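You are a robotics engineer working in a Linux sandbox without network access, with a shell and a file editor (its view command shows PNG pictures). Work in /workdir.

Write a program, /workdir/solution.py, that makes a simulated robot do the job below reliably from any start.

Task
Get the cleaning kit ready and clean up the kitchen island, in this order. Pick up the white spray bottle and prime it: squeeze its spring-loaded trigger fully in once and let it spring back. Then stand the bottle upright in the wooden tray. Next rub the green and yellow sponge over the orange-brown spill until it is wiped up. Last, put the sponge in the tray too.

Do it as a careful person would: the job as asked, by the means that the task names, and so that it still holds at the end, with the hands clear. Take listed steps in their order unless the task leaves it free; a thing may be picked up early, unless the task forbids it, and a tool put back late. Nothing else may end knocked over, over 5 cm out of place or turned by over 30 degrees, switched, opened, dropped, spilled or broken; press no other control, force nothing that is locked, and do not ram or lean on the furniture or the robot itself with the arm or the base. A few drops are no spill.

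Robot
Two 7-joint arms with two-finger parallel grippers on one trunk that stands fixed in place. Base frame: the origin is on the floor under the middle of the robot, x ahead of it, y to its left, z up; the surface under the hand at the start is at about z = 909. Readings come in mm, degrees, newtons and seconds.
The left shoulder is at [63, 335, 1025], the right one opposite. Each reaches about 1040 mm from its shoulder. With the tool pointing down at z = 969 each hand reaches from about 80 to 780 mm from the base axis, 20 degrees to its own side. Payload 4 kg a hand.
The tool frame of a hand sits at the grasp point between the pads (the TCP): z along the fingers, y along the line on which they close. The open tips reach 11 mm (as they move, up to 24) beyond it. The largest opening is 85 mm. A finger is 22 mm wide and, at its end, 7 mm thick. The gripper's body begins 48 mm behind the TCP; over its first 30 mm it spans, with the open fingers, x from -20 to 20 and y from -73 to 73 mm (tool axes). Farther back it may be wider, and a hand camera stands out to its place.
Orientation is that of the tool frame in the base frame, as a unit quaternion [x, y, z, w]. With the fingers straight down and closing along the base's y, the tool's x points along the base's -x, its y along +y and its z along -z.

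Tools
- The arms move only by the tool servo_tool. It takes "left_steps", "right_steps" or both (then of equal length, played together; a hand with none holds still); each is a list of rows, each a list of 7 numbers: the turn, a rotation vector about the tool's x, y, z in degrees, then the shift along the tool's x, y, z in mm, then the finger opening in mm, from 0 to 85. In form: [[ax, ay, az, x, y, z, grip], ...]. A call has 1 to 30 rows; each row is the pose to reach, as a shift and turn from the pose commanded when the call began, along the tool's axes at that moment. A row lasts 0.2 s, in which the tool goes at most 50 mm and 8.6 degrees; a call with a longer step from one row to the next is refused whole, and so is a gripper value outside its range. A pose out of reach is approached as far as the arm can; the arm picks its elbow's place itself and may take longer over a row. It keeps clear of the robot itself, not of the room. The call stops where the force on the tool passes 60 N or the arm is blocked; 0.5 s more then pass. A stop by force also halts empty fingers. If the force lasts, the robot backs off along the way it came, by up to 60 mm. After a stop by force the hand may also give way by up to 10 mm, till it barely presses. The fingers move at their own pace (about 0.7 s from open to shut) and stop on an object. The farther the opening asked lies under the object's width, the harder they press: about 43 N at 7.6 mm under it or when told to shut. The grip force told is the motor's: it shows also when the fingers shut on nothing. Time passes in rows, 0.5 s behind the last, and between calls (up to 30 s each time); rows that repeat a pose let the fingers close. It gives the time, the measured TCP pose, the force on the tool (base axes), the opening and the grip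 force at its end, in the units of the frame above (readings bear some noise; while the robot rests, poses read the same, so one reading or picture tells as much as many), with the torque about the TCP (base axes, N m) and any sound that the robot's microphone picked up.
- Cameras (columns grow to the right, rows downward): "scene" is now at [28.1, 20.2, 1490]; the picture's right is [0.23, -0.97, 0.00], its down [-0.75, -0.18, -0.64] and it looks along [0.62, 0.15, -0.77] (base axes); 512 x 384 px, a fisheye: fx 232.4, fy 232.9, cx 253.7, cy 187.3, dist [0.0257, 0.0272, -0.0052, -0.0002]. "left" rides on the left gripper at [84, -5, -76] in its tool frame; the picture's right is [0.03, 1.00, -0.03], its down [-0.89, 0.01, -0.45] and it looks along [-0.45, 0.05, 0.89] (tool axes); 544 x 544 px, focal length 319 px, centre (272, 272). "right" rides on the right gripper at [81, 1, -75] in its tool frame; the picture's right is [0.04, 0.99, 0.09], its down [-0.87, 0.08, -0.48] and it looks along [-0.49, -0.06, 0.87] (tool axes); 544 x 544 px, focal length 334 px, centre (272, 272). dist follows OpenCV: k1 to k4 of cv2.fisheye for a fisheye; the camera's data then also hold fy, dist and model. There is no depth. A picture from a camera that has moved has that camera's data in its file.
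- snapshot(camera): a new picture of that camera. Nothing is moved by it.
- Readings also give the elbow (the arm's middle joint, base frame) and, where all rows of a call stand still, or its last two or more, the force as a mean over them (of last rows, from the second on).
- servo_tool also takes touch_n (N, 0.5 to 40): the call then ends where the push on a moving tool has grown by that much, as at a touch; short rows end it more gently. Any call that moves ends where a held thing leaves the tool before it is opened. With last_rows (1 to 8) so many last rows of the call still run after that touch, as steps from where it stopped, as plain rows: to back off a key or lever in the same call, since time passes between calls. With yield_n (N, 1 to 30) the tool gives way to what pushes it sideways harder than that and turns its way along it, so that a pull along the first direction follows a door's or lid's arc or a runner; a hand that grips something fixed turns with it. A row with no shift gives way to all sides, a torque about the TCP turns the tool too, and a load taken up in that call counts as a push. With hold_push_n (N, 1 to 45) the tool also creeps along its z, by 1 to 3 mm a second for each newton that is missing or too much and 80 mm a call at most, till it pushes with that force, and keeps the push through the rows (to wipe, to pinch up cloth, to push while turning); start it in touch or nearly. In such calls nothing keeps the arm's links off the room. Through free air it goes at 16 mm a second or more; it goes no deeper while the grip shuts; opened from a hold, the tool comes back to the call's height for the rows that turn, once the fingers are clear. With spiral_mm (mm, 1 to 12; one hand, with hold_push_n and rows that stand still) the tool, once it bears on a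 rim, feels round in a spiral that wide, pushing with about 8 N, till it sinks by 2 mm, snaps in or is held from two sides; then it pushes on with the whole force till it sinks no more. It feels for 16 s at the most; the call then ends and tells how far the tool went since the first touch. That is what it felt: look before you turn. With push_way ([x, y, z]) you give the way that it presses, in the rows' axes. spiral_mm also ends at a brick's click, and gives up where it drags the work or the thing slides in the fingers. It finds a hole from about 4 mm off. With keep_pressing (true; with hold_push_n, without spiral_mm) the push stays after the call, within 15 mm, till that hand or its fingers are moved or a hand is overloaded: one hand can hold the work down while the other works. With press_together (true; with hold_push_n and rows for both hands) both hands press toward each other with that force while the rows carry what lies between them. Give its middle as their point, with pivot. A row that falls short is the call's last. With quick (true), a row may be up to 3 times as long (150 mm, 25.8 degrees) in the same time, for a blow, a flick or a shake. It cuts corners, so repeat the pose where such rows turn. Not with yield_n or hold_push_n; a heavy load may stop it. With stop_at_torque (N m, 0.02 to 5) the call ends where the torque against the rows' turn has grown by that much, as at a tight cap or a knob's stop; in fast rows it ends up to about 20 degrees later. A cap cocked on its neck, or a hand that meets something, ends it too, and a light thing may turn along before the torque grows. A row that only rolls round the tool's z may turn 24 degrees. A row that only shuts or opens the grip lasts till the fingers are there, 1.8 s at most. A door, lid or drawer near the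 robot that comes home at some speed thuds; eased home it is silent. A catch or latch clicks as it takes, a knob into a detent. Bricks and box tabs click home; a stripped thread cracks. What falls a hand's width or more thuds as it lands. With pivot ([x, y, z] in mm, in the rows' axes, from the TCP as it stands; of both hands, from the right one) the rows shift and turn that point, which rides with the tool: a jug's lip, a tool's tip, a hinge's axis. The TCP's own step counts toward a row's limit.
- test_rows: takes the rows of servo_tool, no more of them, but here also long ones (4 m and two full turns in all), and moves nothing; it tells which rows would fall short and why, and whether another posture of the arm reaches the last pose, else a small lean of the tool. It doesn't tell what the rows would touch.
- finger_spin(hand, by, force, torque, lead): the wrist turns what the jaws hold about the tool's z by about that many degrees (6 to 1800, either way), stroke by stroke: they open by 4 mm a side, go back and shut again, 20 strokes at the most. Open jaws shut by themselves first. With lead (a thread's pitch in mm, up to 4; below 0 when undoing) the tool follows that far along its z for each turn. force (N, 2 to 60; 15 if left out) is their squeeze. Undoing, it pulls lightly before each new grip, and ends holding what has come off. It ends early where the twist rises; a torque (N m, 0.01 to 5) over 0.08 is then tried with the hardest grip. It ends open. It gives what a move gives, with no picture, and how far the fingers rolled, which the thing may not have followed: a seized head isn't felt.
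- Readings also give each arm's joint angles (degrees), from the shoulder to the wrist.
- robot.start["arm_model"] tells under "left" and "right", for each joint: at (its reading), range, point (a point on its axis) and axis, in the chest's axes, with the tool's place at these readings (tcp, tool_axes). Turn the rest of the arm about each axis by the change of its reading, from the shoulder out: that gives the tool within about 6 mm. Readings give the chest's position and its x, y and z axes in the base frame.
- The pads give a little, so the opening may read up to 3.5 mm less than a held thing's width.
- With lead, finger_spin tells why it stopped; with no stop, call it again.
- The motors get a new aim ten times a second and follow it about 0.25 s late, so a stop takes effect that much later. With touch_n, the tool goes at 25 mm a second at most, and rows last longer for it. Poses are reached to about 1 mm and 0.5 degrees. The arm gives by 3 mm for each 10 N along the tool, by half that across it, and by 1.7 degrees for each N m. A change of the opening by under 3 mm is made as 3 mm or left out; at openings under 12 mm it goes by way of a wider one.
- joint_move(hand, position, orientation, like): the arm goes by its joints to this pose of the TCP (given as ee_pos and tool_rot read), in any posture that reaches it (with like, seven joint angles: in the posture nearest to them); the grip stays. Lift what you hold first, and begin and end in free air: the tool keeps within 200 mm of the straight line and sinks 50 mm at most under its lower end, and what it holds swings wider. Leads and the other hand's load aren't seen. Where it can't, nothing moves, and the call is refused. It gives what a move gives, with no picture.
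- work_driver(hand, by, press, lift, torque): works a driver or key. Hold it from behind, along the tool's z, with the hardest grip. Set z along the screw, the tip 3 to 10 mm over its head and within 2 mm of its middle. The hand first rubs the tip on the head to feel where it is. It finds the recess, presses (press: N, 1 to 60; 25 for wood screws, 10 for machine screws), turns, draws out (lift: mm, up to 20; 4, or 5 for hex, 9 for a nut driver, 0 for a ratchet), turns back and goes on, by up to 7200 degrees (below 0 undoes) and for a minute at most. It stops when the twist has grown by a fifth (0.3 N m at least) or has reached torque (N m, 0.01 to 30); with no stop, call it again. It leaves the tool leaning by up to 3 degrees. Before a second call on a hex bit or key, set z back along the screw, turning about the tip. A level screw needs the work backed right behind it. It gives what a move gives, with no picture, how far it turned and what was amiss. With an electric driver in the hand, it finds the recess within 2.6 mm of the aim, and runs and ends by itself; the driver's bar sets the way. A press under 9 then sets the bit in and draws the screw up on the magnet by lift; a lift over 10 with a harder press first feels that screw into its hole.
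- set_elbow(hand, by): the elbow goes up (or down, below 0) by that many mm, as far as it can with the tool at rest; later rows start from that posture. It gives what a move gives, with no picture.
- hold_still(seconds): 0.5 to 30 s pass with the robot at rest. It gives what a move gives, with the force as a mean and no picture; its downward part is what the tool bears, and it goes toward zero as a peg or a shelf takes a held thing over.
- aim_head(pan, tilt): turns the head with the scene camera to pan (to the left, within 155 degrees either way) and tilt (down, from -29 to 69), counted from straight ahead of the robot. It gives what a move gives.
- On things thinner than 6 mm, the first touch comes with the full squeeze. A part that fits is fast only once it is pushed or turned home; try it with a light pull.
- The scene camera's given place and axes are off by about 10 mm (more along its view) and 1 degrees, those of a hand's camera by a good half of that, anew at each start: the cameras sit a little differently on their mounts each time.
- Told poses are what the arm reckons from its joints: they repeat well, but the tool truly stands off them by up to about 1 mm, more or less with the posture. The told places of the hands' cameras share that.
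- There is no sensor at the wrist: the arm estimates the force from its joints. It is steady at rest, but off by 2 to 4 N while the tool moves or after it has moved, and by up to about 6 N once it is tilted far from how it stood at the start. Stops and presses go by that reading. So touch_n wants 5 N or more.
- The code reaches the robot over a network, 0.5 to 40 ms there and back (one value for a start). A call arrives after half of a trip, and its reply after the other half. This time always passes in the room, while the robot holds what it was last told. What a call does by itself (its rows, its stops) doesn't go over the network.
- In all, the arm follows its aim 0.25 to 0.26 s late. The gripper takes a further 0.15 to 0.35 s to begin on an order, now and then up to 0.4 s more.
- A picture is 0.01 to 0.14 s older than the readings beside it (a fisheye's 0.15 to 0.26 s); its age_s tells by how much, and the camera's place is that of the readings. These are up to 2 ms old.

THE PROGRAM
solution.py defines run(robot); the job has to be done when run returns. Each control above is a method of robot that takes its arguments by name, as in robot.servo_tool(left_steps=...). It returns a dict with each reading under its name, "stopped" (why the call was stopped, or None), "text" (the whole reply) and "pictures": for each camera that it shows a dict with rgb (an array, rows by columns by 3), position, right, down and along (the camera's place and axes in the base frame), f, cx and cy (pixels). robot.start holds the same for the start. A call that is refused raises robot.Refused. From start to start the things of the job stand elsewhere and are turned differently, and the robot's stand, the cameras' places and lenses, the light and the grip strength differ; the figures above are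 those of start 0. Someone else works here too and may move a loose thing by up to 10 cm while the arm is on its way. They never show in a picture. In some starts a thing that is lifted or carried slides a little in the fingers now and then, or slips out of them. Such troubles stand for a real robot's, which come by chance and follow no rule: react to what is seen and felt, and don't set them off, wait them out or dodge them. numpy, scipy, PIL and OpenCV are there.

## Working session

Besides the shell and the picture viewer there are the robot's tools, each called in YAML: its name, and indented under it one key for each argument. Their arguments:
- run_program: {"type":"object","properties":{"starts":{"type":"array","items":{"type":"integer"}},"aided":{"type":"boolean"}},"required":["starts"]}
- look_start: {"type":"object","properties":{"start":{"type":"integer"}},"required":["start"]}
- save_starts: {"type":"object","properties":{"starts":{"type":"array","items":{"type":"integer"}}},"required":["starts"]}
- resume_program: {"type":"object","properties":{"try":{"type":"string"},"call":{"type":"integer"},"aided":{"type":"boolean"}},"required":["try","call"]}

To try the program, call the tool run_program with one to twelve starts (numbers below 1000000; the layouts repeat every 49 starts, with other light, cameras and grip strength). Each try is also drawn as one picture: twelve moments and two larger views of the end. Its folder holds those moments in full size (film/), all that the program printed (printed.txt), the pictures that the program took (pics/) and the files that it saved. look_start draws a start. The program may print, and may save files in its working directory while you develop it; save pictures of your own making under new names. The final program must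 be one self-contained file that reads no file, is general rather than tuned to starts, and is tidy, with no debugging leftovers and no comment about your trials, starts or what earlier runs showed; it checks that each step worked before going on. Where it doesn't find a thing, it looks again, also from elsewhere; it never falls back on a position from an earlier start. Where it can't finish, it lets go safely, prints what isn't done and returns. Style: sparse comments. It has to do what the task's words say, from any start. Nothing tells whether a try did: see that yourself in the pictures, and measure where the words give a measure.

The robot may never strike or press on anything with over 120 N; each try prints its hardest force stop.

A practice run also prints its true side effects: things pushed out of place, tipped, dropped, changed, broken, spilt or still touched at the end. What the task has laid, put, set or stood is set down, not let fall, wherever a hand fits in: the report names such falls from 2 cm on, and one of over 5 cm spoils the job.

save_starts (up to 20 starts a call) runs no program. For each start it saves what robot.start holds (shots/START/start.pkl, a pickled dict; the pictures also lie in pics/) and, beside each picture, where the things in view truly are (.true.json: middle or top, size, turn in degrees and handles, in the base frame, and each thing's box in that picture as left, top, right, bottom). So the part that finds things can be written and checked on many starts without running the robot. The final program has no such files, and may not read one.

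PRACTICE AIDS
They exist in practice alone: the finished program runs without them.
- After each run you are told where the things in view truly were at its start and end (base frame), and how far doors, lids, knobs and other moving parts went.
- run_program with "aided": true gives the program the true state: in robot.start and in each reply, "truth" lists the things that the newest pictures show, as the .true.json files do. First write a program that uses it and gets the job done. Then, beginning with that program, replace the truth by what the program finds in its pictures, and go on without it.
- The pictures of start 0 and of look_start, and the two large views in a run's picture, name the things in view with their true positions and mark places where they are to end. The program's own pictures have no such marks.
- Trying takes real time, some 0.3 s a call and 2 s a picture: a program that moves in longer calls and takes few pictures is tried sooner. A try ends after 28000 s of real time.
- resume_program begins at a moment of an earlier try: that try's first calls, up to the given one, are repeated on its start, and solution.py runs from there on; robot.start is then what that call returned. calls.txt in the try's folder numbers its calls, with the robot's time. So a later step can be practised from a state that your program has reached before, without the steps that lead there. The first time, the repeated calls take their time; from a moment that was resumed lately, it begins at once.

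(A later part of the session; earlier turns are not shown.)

```bash
cd /workdir && cat src/h_job.py dev/devlog.py dev/build.py dev/common.py dev/mont.py
```

```text
# ---------------------------------------------------------------- looking

class Eyes(Rig):
    GOOD_FIT = 0.6

    def __init__(self, robot):
        super().__init__(robot)
        self.correction, self.white = {}, {}
        self.level_spread = 12.0

    def snap(self, camera):
        world, picture = self.world, self.call("snapshot", camera=camera)["pictures"][camera]
        if camera in SIDES:
            view = View(picture, self.correction.get(camera, np.eye(4)), self.tool(camera), world.openings[camera])
        else:
            view = View(picture)
        circle = ring(0, 1, 1, 12) @ view.T[:3, :3].T
        for side in set(SIDES) - {camera}:
            centres, radii = world.balls(side, world.joints[side], loaded=False)
            for centre, radius in zip(centres[0], radii):
                if (centre - view.eye) @ view.T[:3, 2] > 20:
                    view.hide(centre + radius * circle)
        if world.worktop is None:
            bare = box_corners(np.arange(450, 1100, 35), np.arange(-600, 600, 35), (world.level,))
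        else:
            bare = world.worktop.grid(25)
            bare = bare[world.worktop.outside(bare) < -60]
        if world.tray is not None:
            bare = bare[world.tray.outside(bare) > 50]
        white, before = view.commonest_colour(bare), self.white.get(camera)
        if white is not None and (before is None or np.ptp(np.log(white / before)) < 0.06):
            self.white[camera] = white
        view.balance(self.white.get(camera, np.median(view.rgb, (0, 1))))
        dev_view(self, camera, view)  #DEV
        return view

    def aim(self, point):
        line = point - self.robot.start["pictures"]["scene"]["position"]
        down = np.degrees(np.arctan2(-line[2], norm(line[:2])))
        self.call("aim_head", pan=float(heading(line)), tilt=float(np.clip(down, 20, 65)))

    def survey(self):
        """Rough places of everything, from the head camera with the arms out of the way."""
        world = self.world
        for side in SIDES:
            self.park(side)
        found = {}
        for pan in (0, -30, 30):
            self.call("aim_head", pan=pan, tilt=45)
            view = self.snap("scene")
            plan = Plan(view, (800, 0, world.level), (700, 1500), 4)
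            world.worktop = world.worktop or find_worktop(plan)
            if world.worktop is None:
                continue
            world.tray = world.tray or find_tray(plan, world.worktop)
            sponge = find_sponge(plan, world.worktop)
            if sponge is not None:
                world.sponge = found.setdefault("sponge", sponge.T)
            bottle = None if "bottle" in found else self.spot_bottle(view)
            if bottle is not None:
                world.bottle = found["bottle"] = bottle
            if world.spill is None and world.tray is not None:
                world.spill = next(iter(find_spill(plan, self.bare_in(plan, 40), thinnest=30)), None)
            if len(found) == 2 and world.spill is not None:
                break
        dev_world(self, "survey")  #DEV

    def bare_in(self, plan, margin):
        """Where a plan shows the worktop itself."""
        world, view = self.world, plan.view
        clear = np.ones_like(view.open)
        tray = box_corners(*np.outer(world.tray.size / 2, (-1, 1)), (0, TRAY_TOP))
        sponge = box_corners((-45, 45), (-30, 30), (0, 31))
        for T, corners in ((world.tray.T, tray), (world.sponge, sponge), (world.bottle, BELLY)):
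            if T is not None:
                grown = corners + 0.5 * margin * unit(corners - corners.mean(0))
                hull = cv2.convexHull(np.clip(view.project(apply(T, grown)), -3e3, 3e3).astype(np.int32))
                cv2.fillConvexPoly(clear, hull, 0)
        return ((plan.draw(clear) > 0.5) & (world.worktop.outside(plan.points) < -20)
                & (world.tray.outside(plan.points) > margin))

    def spot_bottle(self, view):
        """Searches a whole picture for the bottle, standing or lying."""
        world = self.world
        teal = cv2.GaussianBlur(view.teal, (0, 0), 5 if view.dist is not None else 15)
        plan = Plan(view, (800, 0, world.level), (700, 1400), 10)
        on_top = world.worktop.outside(plan.points) < 0
        best, score = None, self.GOOD_FIT - 0.15
        for heights, guesses in (((60, 220, 235), standing_guesses), ((30, 55), lying_guesses)):
            evidence = sum(np.sqrt(abs(plan.draw(teal, h))) for h in heights) * on_top
            foot = plan.points.reshape(-1, 3)[evidence.argmax()].copy()
            foot[2] = world.ground(foot)
            T, fit = search_bottle(view, guesses(foot), 150, (30, 30, 3, 0.1, 0.1, 20))
            dev_log("spot", T[:3, 3], fit)  #DEV
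            if fit > score:
                best, score = T, fit
            if score > 0.7:
                break
        return best

    def look_at(self, sides, target, distance, pitches, raised=5.0):
        """Brings a hand's camera to where it sees `target`, `raised` degrees above the picture's middle."""
        world, choices = self.world, []
        for side in sides:
            alone = world if world.holder else world.posed(OTHER[side], self.PARKED)
            out = heading(target - world.arms[side].shoulder)
            goals, costs = [], []
            for swerve, pitch, farther in itertools.product(range(-60, 61, 20), pitches, (1, 1.2, 1.5, 2)):
                line = hand_axes(out + swerve, float(pitch))[:, 2]
                camera = pose(target - distance * farther * line, hand_axes(out + swerve, pitch + raised) @ rot_z(90.0))
                goals.append(camera @ inv(self.mount[side]))
                costs.append(0.5 * abs(swerve) + 3 * abs(pitch - pitches[0]) + 300 * (farther - 1))
            postures, index, strain = alone.options(side, goals, gap=50)
            cost = np.array(costs)[index] + 0.3 * strain + 0.3 * abs(postures - world.joints[side]).max(1)
            choices += [(cost[k], side, postures[k], goals[index[k]]) for k in ranked(cost, 1)]
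        if not choices:
            raise Trouble("no place to look from")
        _, side, q, goal = min(choices, key=lambda choice: choice[0])
        if not world.holder:
            self.park(OTHER[side])
        self.travel(side, q, goal)
        self.calibrate(side)
        return side, self.snap(side)

    def calibrate(self, side):
        if side in self.correction:
            return
        views = []
        for opening in (25, 60, 85):
            self.jaws(side, opening)
            views.append(self.snap(side))
        correction, agreement = calibrate_on_fingers(views)
        dev_log("calibrated", side, correction[:3, 3], rotvec(correction[:3, :3]), agreement)  #DEV
        if agreement > 0.6:
            self.correction[side] = correction

    def study_bottle(self):
        world = self.world
        for pitches in ((35, 45, 55, 25), (55, 65, 45), (45, 35)):
            if world.bottle is None:
                break
            lying = tilt(world.bottle) > 30
            middle = apply(world.bottle, BOTTLE_MIDDLE)
            side, view = self.look_at(SIDES, middle, 340, [p + 25 * lying for p in pitches])
            foot = np.r_[middle[:2], world.ground(middle)]
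            spread = (30, 30, self.level_spread, *[4 if lying else 0.1] * 2, 20)
            T, fit = search_bottle(view, (lying_guesses if lying else standing_guesses)(foot), 170, spread)
            dev_bottle(self, "study", view, T, fit)  #DEV
            if fit > self.GOOD_FIT and side in self.correction:
                world.bottle = T
                if not lying:
                    self.note_level(T, 3.0)
                return
            world.bottle = self.spot_bottle(view)
        raise Trouble("the bottle isn't where it seemed to be")

    def note_level(self, standing_bottle, spread):
        world = self.world
        gain = self.level_spread ** 2 / (self.level_spread ** 2 + spread ** 2)
        world.level += gain * (standing_bottle[2, 3] - world.ground(standing_bottle[:3, 3]))
        self.level_spread = max(self.level_spread * np.sqrt(1 - gain), 1.0)

    def study_tray(self):
        world = self.world
        for distance, pitches in ((520, (65, 55, 45)), (600, (55, 45, 65))):
            _, view = self.look_at([tray_hand(world)], world.tray.centre, distance, pitches, raised=12.0)
            tray = find_tray(Plan(view, (*world.tray.centre[:2], world.level), 420, 3), world.worktop)
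            if tray is not None:
                world.tray = tray
                dev_world(self, "tray")  #DEV
                rim = apply(tray.T, box_corners(*np.outer(tray.size / 2 + 8, (-1, 0, 1)), (TRAY_WALL,)))
                if sample(view.open, view.project(rim)).mean() > 0.75:
                    return

    def sponge_in(self, view):
        world = self.world
        at = world.sponge[:3, 3]
        for _ in range(2):
            found = find_sponge(Plan(view, (*at[:2], world.ground(at)), 220, 1.2), world.worktop)
            if found is None or world.ground(found.centre) == world.ground(at):
                break
            at = found.centre
        return None if found is None else found.T

    def study_sponge(self):
        world = self.world
        for distance in (300, 450):
            if world.sponge is None:
                break
            side, view = self.look_at(SIDES, world.sponge[:3, 3], distance, (70, 60, 80, 50), raised=10.0)
            found = self.sponge_in(view)
            if found is not None:
                world.sponge = found
                dev_world(self, "sponge")  #DEV
                return
        raise Trouble("the sponge isn't where it seemed to be")

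    def study_spill(self):
        world = self.world
        for distance, pitches in ((300, (70, 60, 80)), (400, (55, 45, 65))):
            middle = np.r_[world.spill.mean(0)[:2], world.level]
            _, view = self.look_at(SIDES, middle, distance, pitches, raised=10.0)
            plan = Plan(view, middle, 150, 1.5)
            stains = find_spill(plan, self.bare_in(plan, 16), thinnest=5)
            if stains:
                world.spill = np.vstack(stains)
                dev_log("spill", world.spill.mean(0), np.ptp(world.spill, axis=0), [len(s) for s in stains])  #DEV
                return
        raise Trouble("the spill isn't where it seemed to be")


# ---------------------------------------------------------------- the job

class Job(Eyes):
    def __init__(self, robot):
        super().__init__(robot)
        self.primed = self.bottle_stowed = self.wiped = self.sponge_stowed = False

    def unfold(self):
        for side in SIDES:
            self.swing(side, np.r_[self.world.joints[side][0], self.PARKED[1:]])

    def ready(self, side, target):
        if side not in self.correction:
            self.look_at([side], target, 400, (55, 45, 65, 35))
        if side not in self.correction:
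            raise Trouble(f"the {side} camera doesn't see its fingers")

    def check_hold(self):
        world = self.world
        if not self.widths[0] < world.openings[world.holder] < self.widths[1]:
            name, world.holder = world.held, None
            raise Trouble(f"the {name} isn't in the hand")

    def take_bottle(self, side, grasp, begin):
        world = self.world
        self.ready(side, apply(world.bottle, BOTTLE_MIDDLE))
        self.park(OTHER[side])
        self.travel(side, begin, world.bottle @ grasp.approach[0])
        self.jaws(side, grasp.opening)
        views, lean = [], 0.1 if tilt(world.bottle) < 10 else 4
        for step in grasp.approach[1:] + [grasp.T]:
            view = self.snap(side)
            T, fit = refine_bottle([view], world.bottle, (4, 4, self.level_spread, lean, lean, 2))
            dev_bottle(self, "approach", view, T, fit)  #DEV
            if fit < self.GOOD_FIT or norm(T[:3, 3] - world.bottle[:3, 3]) > 12:
                self.glide(side, world.bottle @ grasp.approach[0])
                raise Trouble("the bottle has moved")
            world.bottle = T
            self.glide(side, T @ step, step=15)
        self.jaws(side, 0)
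        world.holder, world.held, world.grasp = side, "bottle", inv(world.bottle) @ self.tool(side)
        self.widths = grasp.widths
        self.check_hold()

    def carry_bottle(self, goal):
        world = self.world
        self.glide(world.holder, *carry_path(world, goal), step=20)
        self.check_hold()

    def set_down(self, goal):
        world = self.world
        side, tool = world.holder, goal @ world.grasp
        path = between(self.tool(side), shifted(tool, 8 * UP), 5) + between(shifted(tool, 8 * UP), shifted(tool, -12 * UP), 2)
        self.play(side, path, touch_n=7)
        dev_log("set down", self.tool(side)[:3, 3] - tool[:3, 3])  #DEV

    def stand_bottle(self, goal, opening):
        world = self.world
        side = world.holder
        self.carry_bottle(goal)
        self.snap(side)
        self.set_down(goal)
        self.jaws(side, opening)
        world.holder = None
        self.glide(side, *withdrawal(self.tool(side)), step=15)
        self.jaws(side, 85)

    def prime(self):
        world = self.world
        helper = OTHER[world.holder]
        after, pinch_yaw = priming_place(world)
        if after is None:
            raise Trouble("no room to prime the bottle")
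        self.carry_bottle(after.bottle)
        begin = pinch_posture(world, pinch_yaw)
        if begin is None:
            raise Trouble("the trigger is out of reach")
        pinch = trigger_pinch(pinch_yaw)
        self.travel(helper, begin, backed(world.bottle @ pinch, 120, 15))
        for step in (backed(pinch, 50), pinch):
            view = self.snap(helper)
            T, fit = search_bottle(view, [world.bottle], 40, (6, 6, 6, 3, 3, 3), level=False)
            dev_bottle(self, "pinch", view, T, fit)  #DEV
            if fit < self.GOOD_FIT:
                raise Trouble("the trigger isn't in sight")
            world.grasp = inv(T) @ self.tool(world.holder)
            self.glide(helper, T @ step, step=12)
        self.snap(helper); self.snap("scene")
        self.jaws(helper, 66)
        self.play(helper, [T @ trigger_pinch(pinch_yaw, x) for x in (-14, -13, -11.5, -10, -9, -9, -9, -9)], [62, 58, 54, 50, 40, 35, 35, 35])
        self.snap(helper); self.snap("scene")
        self.play(helper, [T @ trigger_pinch(pinch_yaw, x) for x in (-9, -10, -11.5, -13, -14.5, -14.5, -14.5)], [54, 58, 62, 68, 85, 85, 85])
        self.snap(helper)
        self.glide(helper, backed(T @ pinch, 60), backed(T @ pinch, 120, 15), step=20)
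        self.primed = True
        self.park(helper)

    def stow_bottle(self):
        world = self.world
        while not self.bottle_stowed:
            self.study_bottle()
            for side in SIDES:
                self.ready(side, apply(world.bottle, BOTTLE_MIDDLE))
            side, grasp, begin, direct = plan_bottle(world, self.primed)
            dev_log("plan", side, grasp.T[:3, 3], grasp.T[:3, 2], begin, direct)  #DEV
            self.take_bottle(side, grasp, begin)
            if direct and not self.primed:
                self.prime()
            goal = bottle_place_in_tray(world) if direct else None
            self.bottle_stowed = goal is not None
            if goal is None:
                goal = handy_place(world, tray_hand(world))[0]
            self.stand_bottle(goal, grasp.opening)
        self.study_bottle()

    def take_sponge(self, side, grasp, begin):
        world = self.world
        self.park(OTHER[side])
        self.travel(side, begin, world.sponge @ grasp.approach[0])
        for step in grasp.approach[1:] + [grasp.T]:
            found = self.sponge_in(self.snap(side))
            dev_log("sponge approach", None if found is None else found[:3, 3] - world.sponge[:3, 3])  #DEV
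            self.glide(side, world.sponge @ step, step=20)
        self.jaws(side, 46)
        world.holder, world.held, world.grasp = side, "sponge", inv(world.sponge) @ self.tool(side)
        self.snap(side)
        self.glide(side, shifted(self.tool(side), 80 * UP))
        self.snap(side)

    def wipe(self):
        world = self.world
        side = world.holder
        on_spill, begin, _ = wiping_pose(world)
        tools = [T @ world.grasp for T in wipe_strokes(on_spill, world.spill)]
        self.travel(side, begin, shifted(tools[0], 70 * UP))
        for part in (tools[:2], tools[1:3], tools[2:], tools):
            self.glide(side, shifted(part[0], 70 * UP), shifted(part[0], 3 * UP))
            self.play(side, [part[0]] * 5 + through(part, 20), hold_push_n=10, push_way=(-part[0][2, :3]).tolist())
            self.glide(side, shifted(self.tool(side), 40 * UP), backed(on_spill @ world.grasp, 130) @ pose((-60, 0, 0)))
            self.snap(side)
        self.wiped = True

    def lay_sponge(self, goal, begin):
        world = self.world
        side = world.holder
        self.travel(side, begin, shifted(goal @ world.grasp, 95 * UP))
        self.snap(side)
        self.set_down(goal)
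        self.jaws(side, 78)
        world.holder = None
        self.glide(side, shifted(self.tool(side), 95 * UP))
        self.jaws(side, 85)

    def work(self):
        world = self.world
        self.unfold()
        self.survey()
        self.study_tray()
        self.stow_bottle()
        self.study_spill()
        self.study_sponge()
        self.take_sponge(*plan_sponge(world, False))
        self.wipe()
        self.lay_sponge(*sponge_place_in_tray(world)[:2])
        self.survey()


def run(robot):
    try: Job(robot).work()
    finally: dev_end()  #DEV


import pickle, time, os
_DEV = dict(log=None, truth={}, views=[], n=0, t=0)
def _fmt(a):
    if isinstance(a, np.ndarray): return '[' + ' '.join(f'{x:.1f}' for x in a.ravel()) + ']'
    if isinstance(a, float): return f'{a:.2f}'
    return str(a)
def dev_log(*a):
    if _DEV['log'] is None: _DEV['log'] = open('log.txt', 'w')
    print(f"{_DEV['n']:3d} {_DEV['t']:5.0f}", *map(_fmt, a), file=_DEV['log'], flush=True)
def dev_call(job, control, args, reply):
    _DEV['n'] += 1; _DEV['t'] = reply.get('t', _DEV['t'])
    _DEV['truth'].update({t['name']: dict(t, n=_DEV['n']) for t in reply.get('truth') or [] if control == 'snapshot'})
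    if control in ('servo_tool', 'joint_move'):
        h = args.get('hand') or ('left' if 'left_steps' in args else 'right')
        extra = [l for l in reply['text'].split('\n') if not l.startswith(('t:', 'left_', 'right_', 'chest', 'head pan')) and 'joints allow' not in l]
        dev_log('  .', control[:5], h[0], np.array(reply[h + '_ee_pos']), 'q', [int(x) for x in reply[h + '_joint angles']], 'w', reply[h + '_grip_width'], reply[h + '_gripper_force'], 'F', np.array(reply[h + '_contact_force']), {k: v for k, v in args.items() if k in ('touch_n', 'hold_push_n')} or '', *(['!!', *extra] if extra else []), reply['stopped'] or '')
def dev_view(job, camera, view):
    w = job.world
    _DEV['views'].append(dict(n=_DEV['n'], cam=camera, picture=job.state['pictures'][camera], corr=job.correction.get(camera, np.eye(4)), tool=view.tool, opening=view.opening, open=np.packbits(view.open > .5), white=job.white.get(camera), truth=dict(_DEV['truth']),
        world=dict(joints=dict(w.joints), openings=dict(w.openings), level=w.level, worktop=w.worktop and (w.worktop.T, w.worktop.size), tray=w.tray and (w.tray.T, w.tray.size), bottle=w.bottle, sponge=w.sponge, spill=w.spill, holder=w.holder, held=w.held, grasp=w.grasp)))
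def dev_bottle(job, tag, view, T, fit):
    b = _DEV['truth'].get('spray bottle'); e = ''
    if b: e = np.r_[apply(T, [-2.5, 0, 134.8]) - b['centre'], wrap(heading(T[:3, 0]) - b.get('yaw', 0)), tilt(T) - b.get('tilt', 0), _DEV['n'] - b['n']]
    _DEV['views'][-1]['fit'] = T
    dev_log('bottle', tag, T[:3, 3], float(heading(T[:3, 0])), float(tilt(T)), 'fit', float(fit), 'err', e)
def dev_world(job, tag):
    w = job.world; o = []
    for n, T, tn, key in (('B', w.bottle, 'spray bottle', 'centre'), ('S', w.sponge, 'sponge', 'centre'), ('T', w.tray and w.tray.T, 'serving tray', 'top')):
        t = _DEV['truth'].get(tn)
        o += [n, None if T is None else np.r_[T[:2, 3], heading(T[:3, 0])]] + (['e', T[:2, 3] - t[key][:2]] if t and T is not None else [])
    dev_log(tag, *o, w.tray and w.tray.size, 'spill', None if w.spill is None or not len(w.spill) else w.spill.mean(0)[:2], 'level', float(w.level))
def dev_end():
    for v in _DEV['views']:
        v['picture'] = dict(v['picture'], rgb=cv2.imencode('.png', v['picture']['rgb'])[1])
    pickle.dump(_DEV['views'], open('views.pkl', 'wb'))
import glob,sys,re
src=''.join(open(f).read() for f in sorted(glob.glob('/workdir/src/*.py')))
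if len(sys.argv)>1 and sys.argv[1]=='final':
    src=''.join(l for l in src.splitlines(True) if '#DEV' not in l)
else:
    src+=open('/workdir/dev/devlog.py').read()+''.join(open(f).read() for f in sys.argv[1:])
compile(src,'solution.py','exec');open('/workdir/solution.py','w').write(src);print(len(src.splitlines()),'lines')
import pickle,sys,glob,time,os
for f in sorted(glob.glob('/workdir/src/*.py')): exec(compile(open(f).read(),f,'exec'))
sys.path.insert(0,'/workdir/dev')
from mont import mont
np.set_printoptions(suppress=True,precision=1,linewidth=220)
def mk(s,corr=np.eye(4)):
    h=s['cam']
    if h=='scene': return View(s)
    return View(s,corr,pose(s['state'][h+'_ee_pos'],Rotation.from_quat(s['state'][h+'_tool_rot']).as_matrix()),s['state'][h+'_grip_width'])
def true_bottle(tr):
    b=tr['spray bottle']; z=(sum(b['foot_top_z'])/2*2+b['centre'][2])/3-134.8
    return pose([*b['centre'][:2],z],rot_z(b['yaw']))
def bal(v,z0=910):
    w=v.commonest_colour(np.array([(x,y,z0) for x in range(400,1100,35) for y in range(-600,600,35)]))
    v.balance(w if w is not None else [150,150,150]);return v
def draw(v,T,sq=0,z=1):
    im=cv2.resize(v.rgb.astype('u1'),None,fx=z,fy=z,interpolation=cv2.INTER_CUBIC)
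    P,n,t=BottleSketch(v,T,sq).edges()
    for u,k in zip(v.project(apply(T,P)),t): cv2.circle(im,tuple(int(x) for x in (u+.5)*z),0 if z>1 else 1,(255,0,0) if k else (0,0,255),-1)
    return im
import sys
from PIL import Image
def mont(ims,out,cols=3,scale=1.0):
    ims=[Image.open(i) if isinstance(i,str) else (i if isinstance(i,Image.Image) else Image.fromarray(i)) for i in ims]
    if scale!=1: ims=[i.resize((int(i.width*scale),int(i.height*scale)),Image.LANCZOS) for i in ims]
    w=max(i.width for i in ims);h=max(i.height for i in ims);cols=min(cols,len(ims))
    W=Image.new('RGB',(w*cols,h*((len(ims)+cols-1)//cols)))
    for k,i in enumerate(ims): W.paste(i,(k%cols*w,k//cols*h))
    W.save(out)
if __name__=='__main__': mont(sys.argv[3:],'dev/m.png',int(sys.argv[1]),float(sys.argv[2]))
```

```bash
cd /workdir && ls runs/007_start0 runs/007_start0/pics && cut -c1-260 runs/007_start0/log.txt
```

```text
runs/007_start0:
calls.txt
film
film.png
log.txt
pics
printed.txt
solution.py
views.pkl

runs/007_start0/pics:
000_left.json
000_left.png
000_right.json
000_right.png
000_scene.json
000_scene.png
009_scene.json
009_scene.png
013_left.json
013_left.png
015_left.json
015_left.png
017_left.json
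017_left.png
018_left.json
018_left.png
026_right.json
026_right.png
028_right.json
028_right.png
030_right.json
030_right.png
031_right.json
031_right.png
038_right.json
038_right.png
040_right.json
040_right.png
042_right.json
042_right.png
049_right.json
049_right.png
062_left.json
062_left.png
070_right.json
070_right.png
073_right.json
073_right.png
081_left.json
081_left.png
083_left.json
083_left.png
085_left.json
085_left.png
086_scene.json
086_scene.png
089_left.json
089_left.png
090_scene.json
090_scene.png
092_left.json
092_left.png
099_right.json
099_right.png
106_right.json
106_right.png
112_left.json
112_left.png
114_left.json
114_left.png
117_left.json
117_left.png
119_left.json
119_left.png
122_left.json
122_left.png
124_left.json
124_left.png
  1     8   . joint l [405.1 128.1 1293.1] q [27, -10, -2, 80, 0, 74, 0] w 85.20 0.00 F [0.5 0.0 0.9]  
  2    17   . joint r [405.4 -128.8 1293.5] q [27, -9, -2, 79, 0, 75, 0] w 85.20 0.00 F [1.0 -0.3 -1.1]  
  3    22   . joint l [197.8 705.4 1293.2] q [-67, -9, 2, 79, 0, 75, 0] w 85.20 0.20 F [-2.0 -0.8 2.5]  
  4    26   . joint r [197.5 -705.5 1293.4] q [-67, -10, 2, 79, 0, 75, 0] w 85.20 0.10 F [3.1 0.8 0.0]  
  6    28 spot [821.3 47.4 908.0] 0.83
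  6    28 survey B [821.3 47.4 -34.7] e [-13.7 2.4] S [354.0 -82.0 180.0] e [1.0 5.0] T [514.6 224.8 116.1] e [-5.4 -5.2] [420.1 255.5] spill [471.9 -201.2] level 909.00
  7    34   . joint l [285.7 278.4 1268.5] q [29, -35, 0, 99, 12, 78, -12] w 85.20 0.00 F [0.7 0.5 0.0]  
  8    36   . servo l [285.8 278.4 1268.4] q [29, -35, 0, 99, 12, 78, -12] w 25.20 0.00 F [0.8 0.6 0.1]  
 10    37   . servo l [285.8 278.4 1268.4] q [29, -35, 0, 99, 12, 78, -12] w 60.30 0.00 F [0.8 0.7 0.0]  
 12    39   . servo l [285.8 278.4 1268.4] q [29, -35, 0, 99, 12, 78, -12] w 85.20 0.00 F [0.8 0.5 0.0]  
 13    39 calibrated left [2.3 -3.0 1.1] [-0.0 0.0 -0.1] 0.92
 14    39 tray B [821.3 47.4 -34.7] e [-13.7 2.4] S [354.0 -82.0 180.0] e [1.0 5.0] T [520.2 226.6 116.0] e [0.2 -3.4] [441.8 266.7] spill [471.9 -201.2] level 909.00
 15    44   . joint l [197.9 705.4 1292.3] q [-66, -10, 2, 80, 0, 75, 0] w 85.20 0.10 F [-0.3 0.9 0.8]  
 16    48   . joint r [620.5 -509.9 1204.1] q [-17, 3, 1, 100, -6, 18, 3] w 85.20 0.10 F [0.4 -1.8 -0.3]  
 17    51   . joint r [624.9 -51.9 1138.6] q [28, 15, -2, 121, -16, -37, 10] w 85.20 0.10 F [1.9 -1.3 0.7]  
 18    53   . servo r [625.2 -52.5 1138.7] q [28, 16, -2, 121, -16, -38, 10] w 24.90 0.00 F [1.8 -1.5 0.3]  
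 20    55   . servo r [625.2 -52.5 1138.7] q [28, 16, -2, 121, -16, -38, 10] w 60.00 0.00 F [1.8 -1.4 0.3]  
 22    56   . servo r [625.2 -52.5 1138.7] q [28, 16, -2, 121, -16, -38, 10] w 84.90 0.20 F [1.8 -1.4 0.4]  
 23    56 calibrated right [-6.1 2.0 -3.2] [0.4 0.4 -0.0] 0.93
 24    56 bottle study [837.3 45.1 908.0] -39.89 0.01 fit 0.89 err [0.4 1.6 -0.2 1.1 0.0 0.0]
 24    56 plan right [2.7 -7.5 189.0] [-0.3 0.9 -0.2] [-3.0 51.1 -0.8 53.1 100.6 -70.0 -79.8] False
 25    63   . joint r [750.6 14.5 1282.0] q [11, 33, -4, 87, 42, -52, -33] w 84.90 0.10 F [1.2 -1.3 0.0]  
 26    67   . joint r [793.1 -76.5 1136.7] q [-3, 51, -1, 53, 101, -69, -79] w 84.90 0.10 F [1.4 -1.3 2.1]  
 27    68   . servo r [793.4 -76.5 1137.6] q [-3, 51, -1, 53, 101, -69, -79] w 56.10 0.20 F [1.4 -1.1 1.5]  
 28    68 bottle approach [837.2 44.7 909.5] -40.26 0.01 fit 0.86 err [0.2 1.3 1.3 0.7 0.0 0.0]
 29    70   . servo r [815.8 -13.1 1108.6] q [2, 56, -1, 47, 100, -64, -81] w 56.10 0.00 F [1.6 -1.3 0.3]  
 30    70 bottle approach [836.7 44.2 910.2] -40.25 0.05 fit 0.85 err [-0.3 0.9 2.0 0.7 0.1 0.0]
 31    72   . servo r [833.7 36.9 1096.0] q [7, 60, 0, 40, 100, -60, -84] w 56.10 0.00 F [1.4 -0.9 0.0]  
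 32    72 bottle approach [836.7 43.6 909.8] -40.73 0.09 fit 0.84 err [-0.2 0.4 1.6 0.3 0.1 0.0]
 33    73   . servo r [834.0 35.7 1099.3] q [7, 59, 0, 41, 100, -60, -85] w 56.10 0.10 F [1.5 -1.0 0.6]  
 34    76   . servo r [834.1 36.3 1099.6] q [7, 59, 0, 40, 100, -60, -85] w 31.20 42.30 F [0.9 -1.0 0.6]  
 35    83   . servo r [767.9 -27.2 1177.1] q [70, 60, 76, 56, 5, 45, -67] w 31.20 42.50 F [1.5 0.2 -6.1]  
 36    85   . servo r [756.4 -39.4 1178.8] q [60, 66, 76, 32, 4, 73, -70] w 31.20 42.20 F [1.3 -1.6 -7.3]  
 38    90   . servo r [756.5 -37.8 1097.9] q [64, 71, 76, 42, 4, 65, -78] w 31.20 41.70 F [1.7 -1.2 -3.0] {'touch_n': 7} !! stopped in row 23 (right hand): the force on the tool changed by as much as was asked; the commanded pose now lies on the row's line, as
 38    90 set down [-0.0 -0.2 0.0]
 39    93   . servo r [756.3 -36.7 1097.8] q [64, 71, 76, 42, 4, 66, -78] w 56.40 0.10 F [2.4 -0.8 0.2]  
 40    95   . servo r [670.3 35.5 1185.7] q [68, 66, 76, 27, 7, 84, -73] w 56.40 0.00 F [1.6 0.8 -0.6]  
 41    97   . servo r [670.3 35.4 1185.8] q [68, 66, 76, 27, 7, 84, -73] w 85.20 0.00 F [1.7 0.7 -0.6]  
 42   101   . joint r [530.6 -635.5 1485.2] q [0, 13, 39, 33, 2, 80, -36] w 85.20 0.00 F [1.3 0.4 0.5]  
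 43   104   . joint r [197.5 -705.6 1293.6] q [-68, -10, 1, 79, 0, 75, 0] w 85.20 0.10 F [1.9 -0.3 0.4]  
 44   108   . joint l [586.2 510.9 1194.0] q [-23, 0, -3, 104, -2, 19, 2] w 85.20 0.10 F [0.6 2.3 1.2]  
 45   111   . joint l [565.9 63.3 1134.6] q [27, 8, -2, 130, -7, -35, 7] w 85.20 0.10 F [1.7 0.0 1.4]  
 46   111 bottle study [763.1 -44.3 908.1] -150.08 0.03 fit 0.83 err [0.3 -1.0 -0.1 -0.1 0.0 0.0]
 46   111 plan right [10.0 -0.0 80.0] [-1.0 0.0 -0.2] [10.7 20.4 -2.2 120.2 26.9 -38.9 -16.4] True
 47   116   . joint l [585.2 513.5 1194.5] q [-6, -1, 13, 105, -3, 19, 3] w 85.20 0.10 F [-0.5 1.5 1.1]  
 48   119   . joint l [197.3 705.0 1293.3] q [-67, -10, 1, 80, 0, 75, 0] w 85.20 0.10 F [-0.1 -0.1 -0.1]  
 49   123   . joint r [578.7 -633.5 1192.4] q [-29, 5, -1, 99, 15, 18, -9] w 85.20 0.00 F [0.8 0.9 1.1]  
 50   126   . joint r [657.4 -104.7 1100.9] q [9, 20, -4, 120, 26, -38, -15] w 85.20 0.00 F [0.4 -0.7 0.4]  
 51   127   . servo r [657.7 -104.7 1101.4] q [8, 20, -4, 120, 26, -38, -15] w 85.20 0.10 F [0.3 -1.1 0.1]  
 52   127 bottle approach [761.4 -43.4 910.0] -149.74 0.04 fit 0.82 err [-1.4 -0.0 1.8 0.3 0.0 0.0]
 53   130   . servo r [694.7 -82.7 1006.6] q [13, 36, -1, 117, 20, -50, -8] w 85.20 0.00 F [0.8 -2.8 0.4]  
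 54   130 bottle approach [761.4 -43.8 910.6] -150.19 0.04 fit 0.70 err [-1.4 -0.5 2.4 -0.2 0.0 0.0]
 55   132   . servo r [752.2 -49.7 992.1] q [15, 42, -1, 105, 17, -44, -8] w 85.20 0.00 F [0.7 -0.4 -1.6]  
 56   134   . servo r [752.6 -49.4 991.0] q [15, 42, -1, 105, 18, -44, -8] w 56.40 42.00 F [-1.5 -0.6 -0.9]  
 57   137   . servo r [705.5 -8.7 1068.3] q [23, 31, 0, 108, 9, -36, -5] w 56.40 42.50 F [0.0 -1.9 -7.2]  
 58   142   . joint l [595.2 755.6 1349.8] q [-35, 9, 2, 88, 34, 1, -23] w 85.20 0.00 F [-1.7 1.3 1.8]  
 59   146   . joint l [663.4 112.7 1212.7] q [-5, 27, 1, 97, 75, -71, -51] w 85.20 0.00 F [0.5 0.5 1.2]  
 60   146 bottle pinch [715.0 -1.7 985.1] -147.63 0.52 fit 0.82 err [0.1 -0.6 -1.1 2.4 0.5 0.0]
 61   149   . servo l [697.2 51.9 1193.6] q [1, 31, -1, 95, 68, -62, -48] w 85.20 0.00 F [-0.6 0.0 0.7]  
 62   149 bottle pinch [715.1 -1.5 986.0] -149.42 0.56 fit 0.84 err [-0.1 -0.5 -0.2 0.6 0.6 0.0]
 63   151   . servo l [724.4 9.2 1195.3] q [4, 35, -2, 86, 69, -58, -50] w 85.20 0.20 F [-0.2 1.5 1.1]  
 66   152   . servo l [723.9 9.5 1196.1] q [4, 35, -2, 87, 69, -58, -50] w 66.30 0.10 F [-0.2 0.4 2.1]  
 67   154   . servo l [718.3 6.2 1194.3] q [4, 35, -2, 88, 68, -58, -50] w 52.50 40.90 F [-4.3 1.6 1.1]  !! heard: click 
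 70   156   . servo l [725.3 9.0 1195.6] q [4, 35, -2, 86, 69, -58, -50] w 85.20 0.10 F [-1.5 -0.9 -0.2]  
 72   159   . servo l [662.7 110.9 1210.5] q [-5, 27, 1, 98, 75, -70, -51] w 85.20 0.00 F [-0.9 1.0 -0.5]  
 73   164   . joint l [590.2 754.5 1344.6] q [-39, 8, -1, 89, 41, 2, -29] w 85.20 0.00 F [1.2 2.1 3.3]  
 74   169   . joint l [198.2 705.3 1292.9] q [-67, -10, 2, 80, 0, 74, 0] w 85.20 0.10 F [-0.7 0.2 2.0]  
 75   174   . servo r [487.0 307.4 1070.5] q [68, 36, 7, 97, -31, -31, 19] w 56.40 43.00 F [1.5 -1.3 -5.9]  
 77   179   . servo r [490.0 307.7 1000.5] q [66, 43, 4, 99, -27, -40, 13] w 56.40 42.20 F [2.1 -1.6 -2.7] {'touch_n': 7} !! stopped in row 21 (right hand): the force on the tool changed by as much as was asked; the commanded pose now lies on the row's line, a
 77   179 set down [1.5 -0.1 0.7]
 78   181   . servo r [489.9 308.3 999.5] q [66, 43, 5, 99, -27, -40, 13] w 84.90 0.00 F [0.5 -2.7 1.3]  
 79   184   . servo r [408.6 230.1 1088.4] q [73, 24, 6, 115, -36, -39, 21] w 84.90 0.10 F [2.3 -1.1 0.6]  
 80   185   . servo r [409.0 230.2 1088.2] q [73, 24, 6, 115, -36, -39, 21] w 84.90 0.20 F [2.2 -1.2 0.6]  
 81   187   . joint r [376.8 132.4 1148.0] q [63, 6, 2, 131, -16, -38, 9] w 84.90 0.00 F [1.9 -0.6 -0.6]  
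 82   187 bottle study [499.9 316.6 918.1] -135.91 0.01 fit 0.82 err [0.7 0.4 -0.1 0.1 0.0 0.0]
 83   191   . joint r [613.8 -358.4 1202.7] q [-3, -1, 1, 106, -9, 18, 6] w 84.90 0.10 F [1.7 1.1 0.3]  
 84   195   . joint r [197.3 -705.1 1293.6] q [-67, -10, 1, 80, 1, 74, 0] w 84.90 0.10 F [2.5 1.7 0.5]  
 85   198   . joint l [511.4 405.0 1275.8] q [-6, -10, 1, 90, 3, 53, -2] w 85.20 0.10 F [0.1 1.2 0.0]  
 86   201   . joint l [396.3 -102.8 1079.5] q [52, 9, -1, 101, 6, 32, -4] w 85.20 0.20 F [1.0 -0.3 0.4]  
 87   201 spill [473.5 -210.3 908.4] [82.5 100.5 0.0] [3014]
 88   203   . joint l [282.7 19.7 1079.2] q [55, -13, -1, 123, 6, 33, -5] w 85.20 0.10 F [1.1 -0.6 -0.1]  
 89   203 sponge B [499.9 316.6 -135.9] e [-1.1 -1.4] S [351.6 -86.9 4.9] e [-1.4 0.1] T [520.2 226.6 116.0] e [0.2 -3.4] [441.8 266.7] spill [473.5 -210.3] level 908.44
 90   208   . joint l [336.6 -88.0 1070.1] q [63, 22, 0, 75, 11, 77, -70] w 85.20 0.10 F [-0.1 0.8 -0.2]  
 91   208 sponge approach [-0.1 -0.8 0.0]
 92   210   . servo l [348.7 -86.4 978.8] q [62, 26, 0, 86, 12, 63, -71] w 85.20 0.00 F [-0.4 -0.4 1.4]  
 93   210 sponge approach [-0.5 0.1 0.0]
 94   211   . servo l [349.2 -87.6 940.9] q [62, 28, 0, 89, 12, 57, -73] w 85.20 0.20 F [-0.3 -0.5 0.5]  
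 95   213   . servo l [349.3 -88.0 943.8] q [61, 28, 0, 88, 12, 58, -72] w 47.70 5.60 F [0.9 -0.1 4.3]  
 97   214   . servo l [349.1 -87.2 1022.2] q [61, 24, 0, 80, 11, 70, -69] w 47.10 4.50 F [0.7 0.9 0.0]  
 99   216   . joint l [412.2 -252.5 1013.3] q [61, 48, -1, 39, 7, 82, -32] w 47.10 5.10 F [-0.5 0.1 -0.4]  
100   218   . servo l [411.5 -253.2 947.8] q [61, 48, 0, 50, 6, 71, -33] w 47.10 4.60 F [0.2 0.1 2.0]  
101   221   . servo l [474.9 -144.3 937.5] q [49, 40, -1, 69, 5, 58, -22] w 48.00 7.30 F [-1.1 -3.7 7.5] {'hold_push_n': 10} 
102   223   . servo l [399.8 -165.5 1052.5] q [58, 34, 0, 59, 6, 77, -30] w 47.10 4.70 F [-0.4 -1.1 -0.5]  
```

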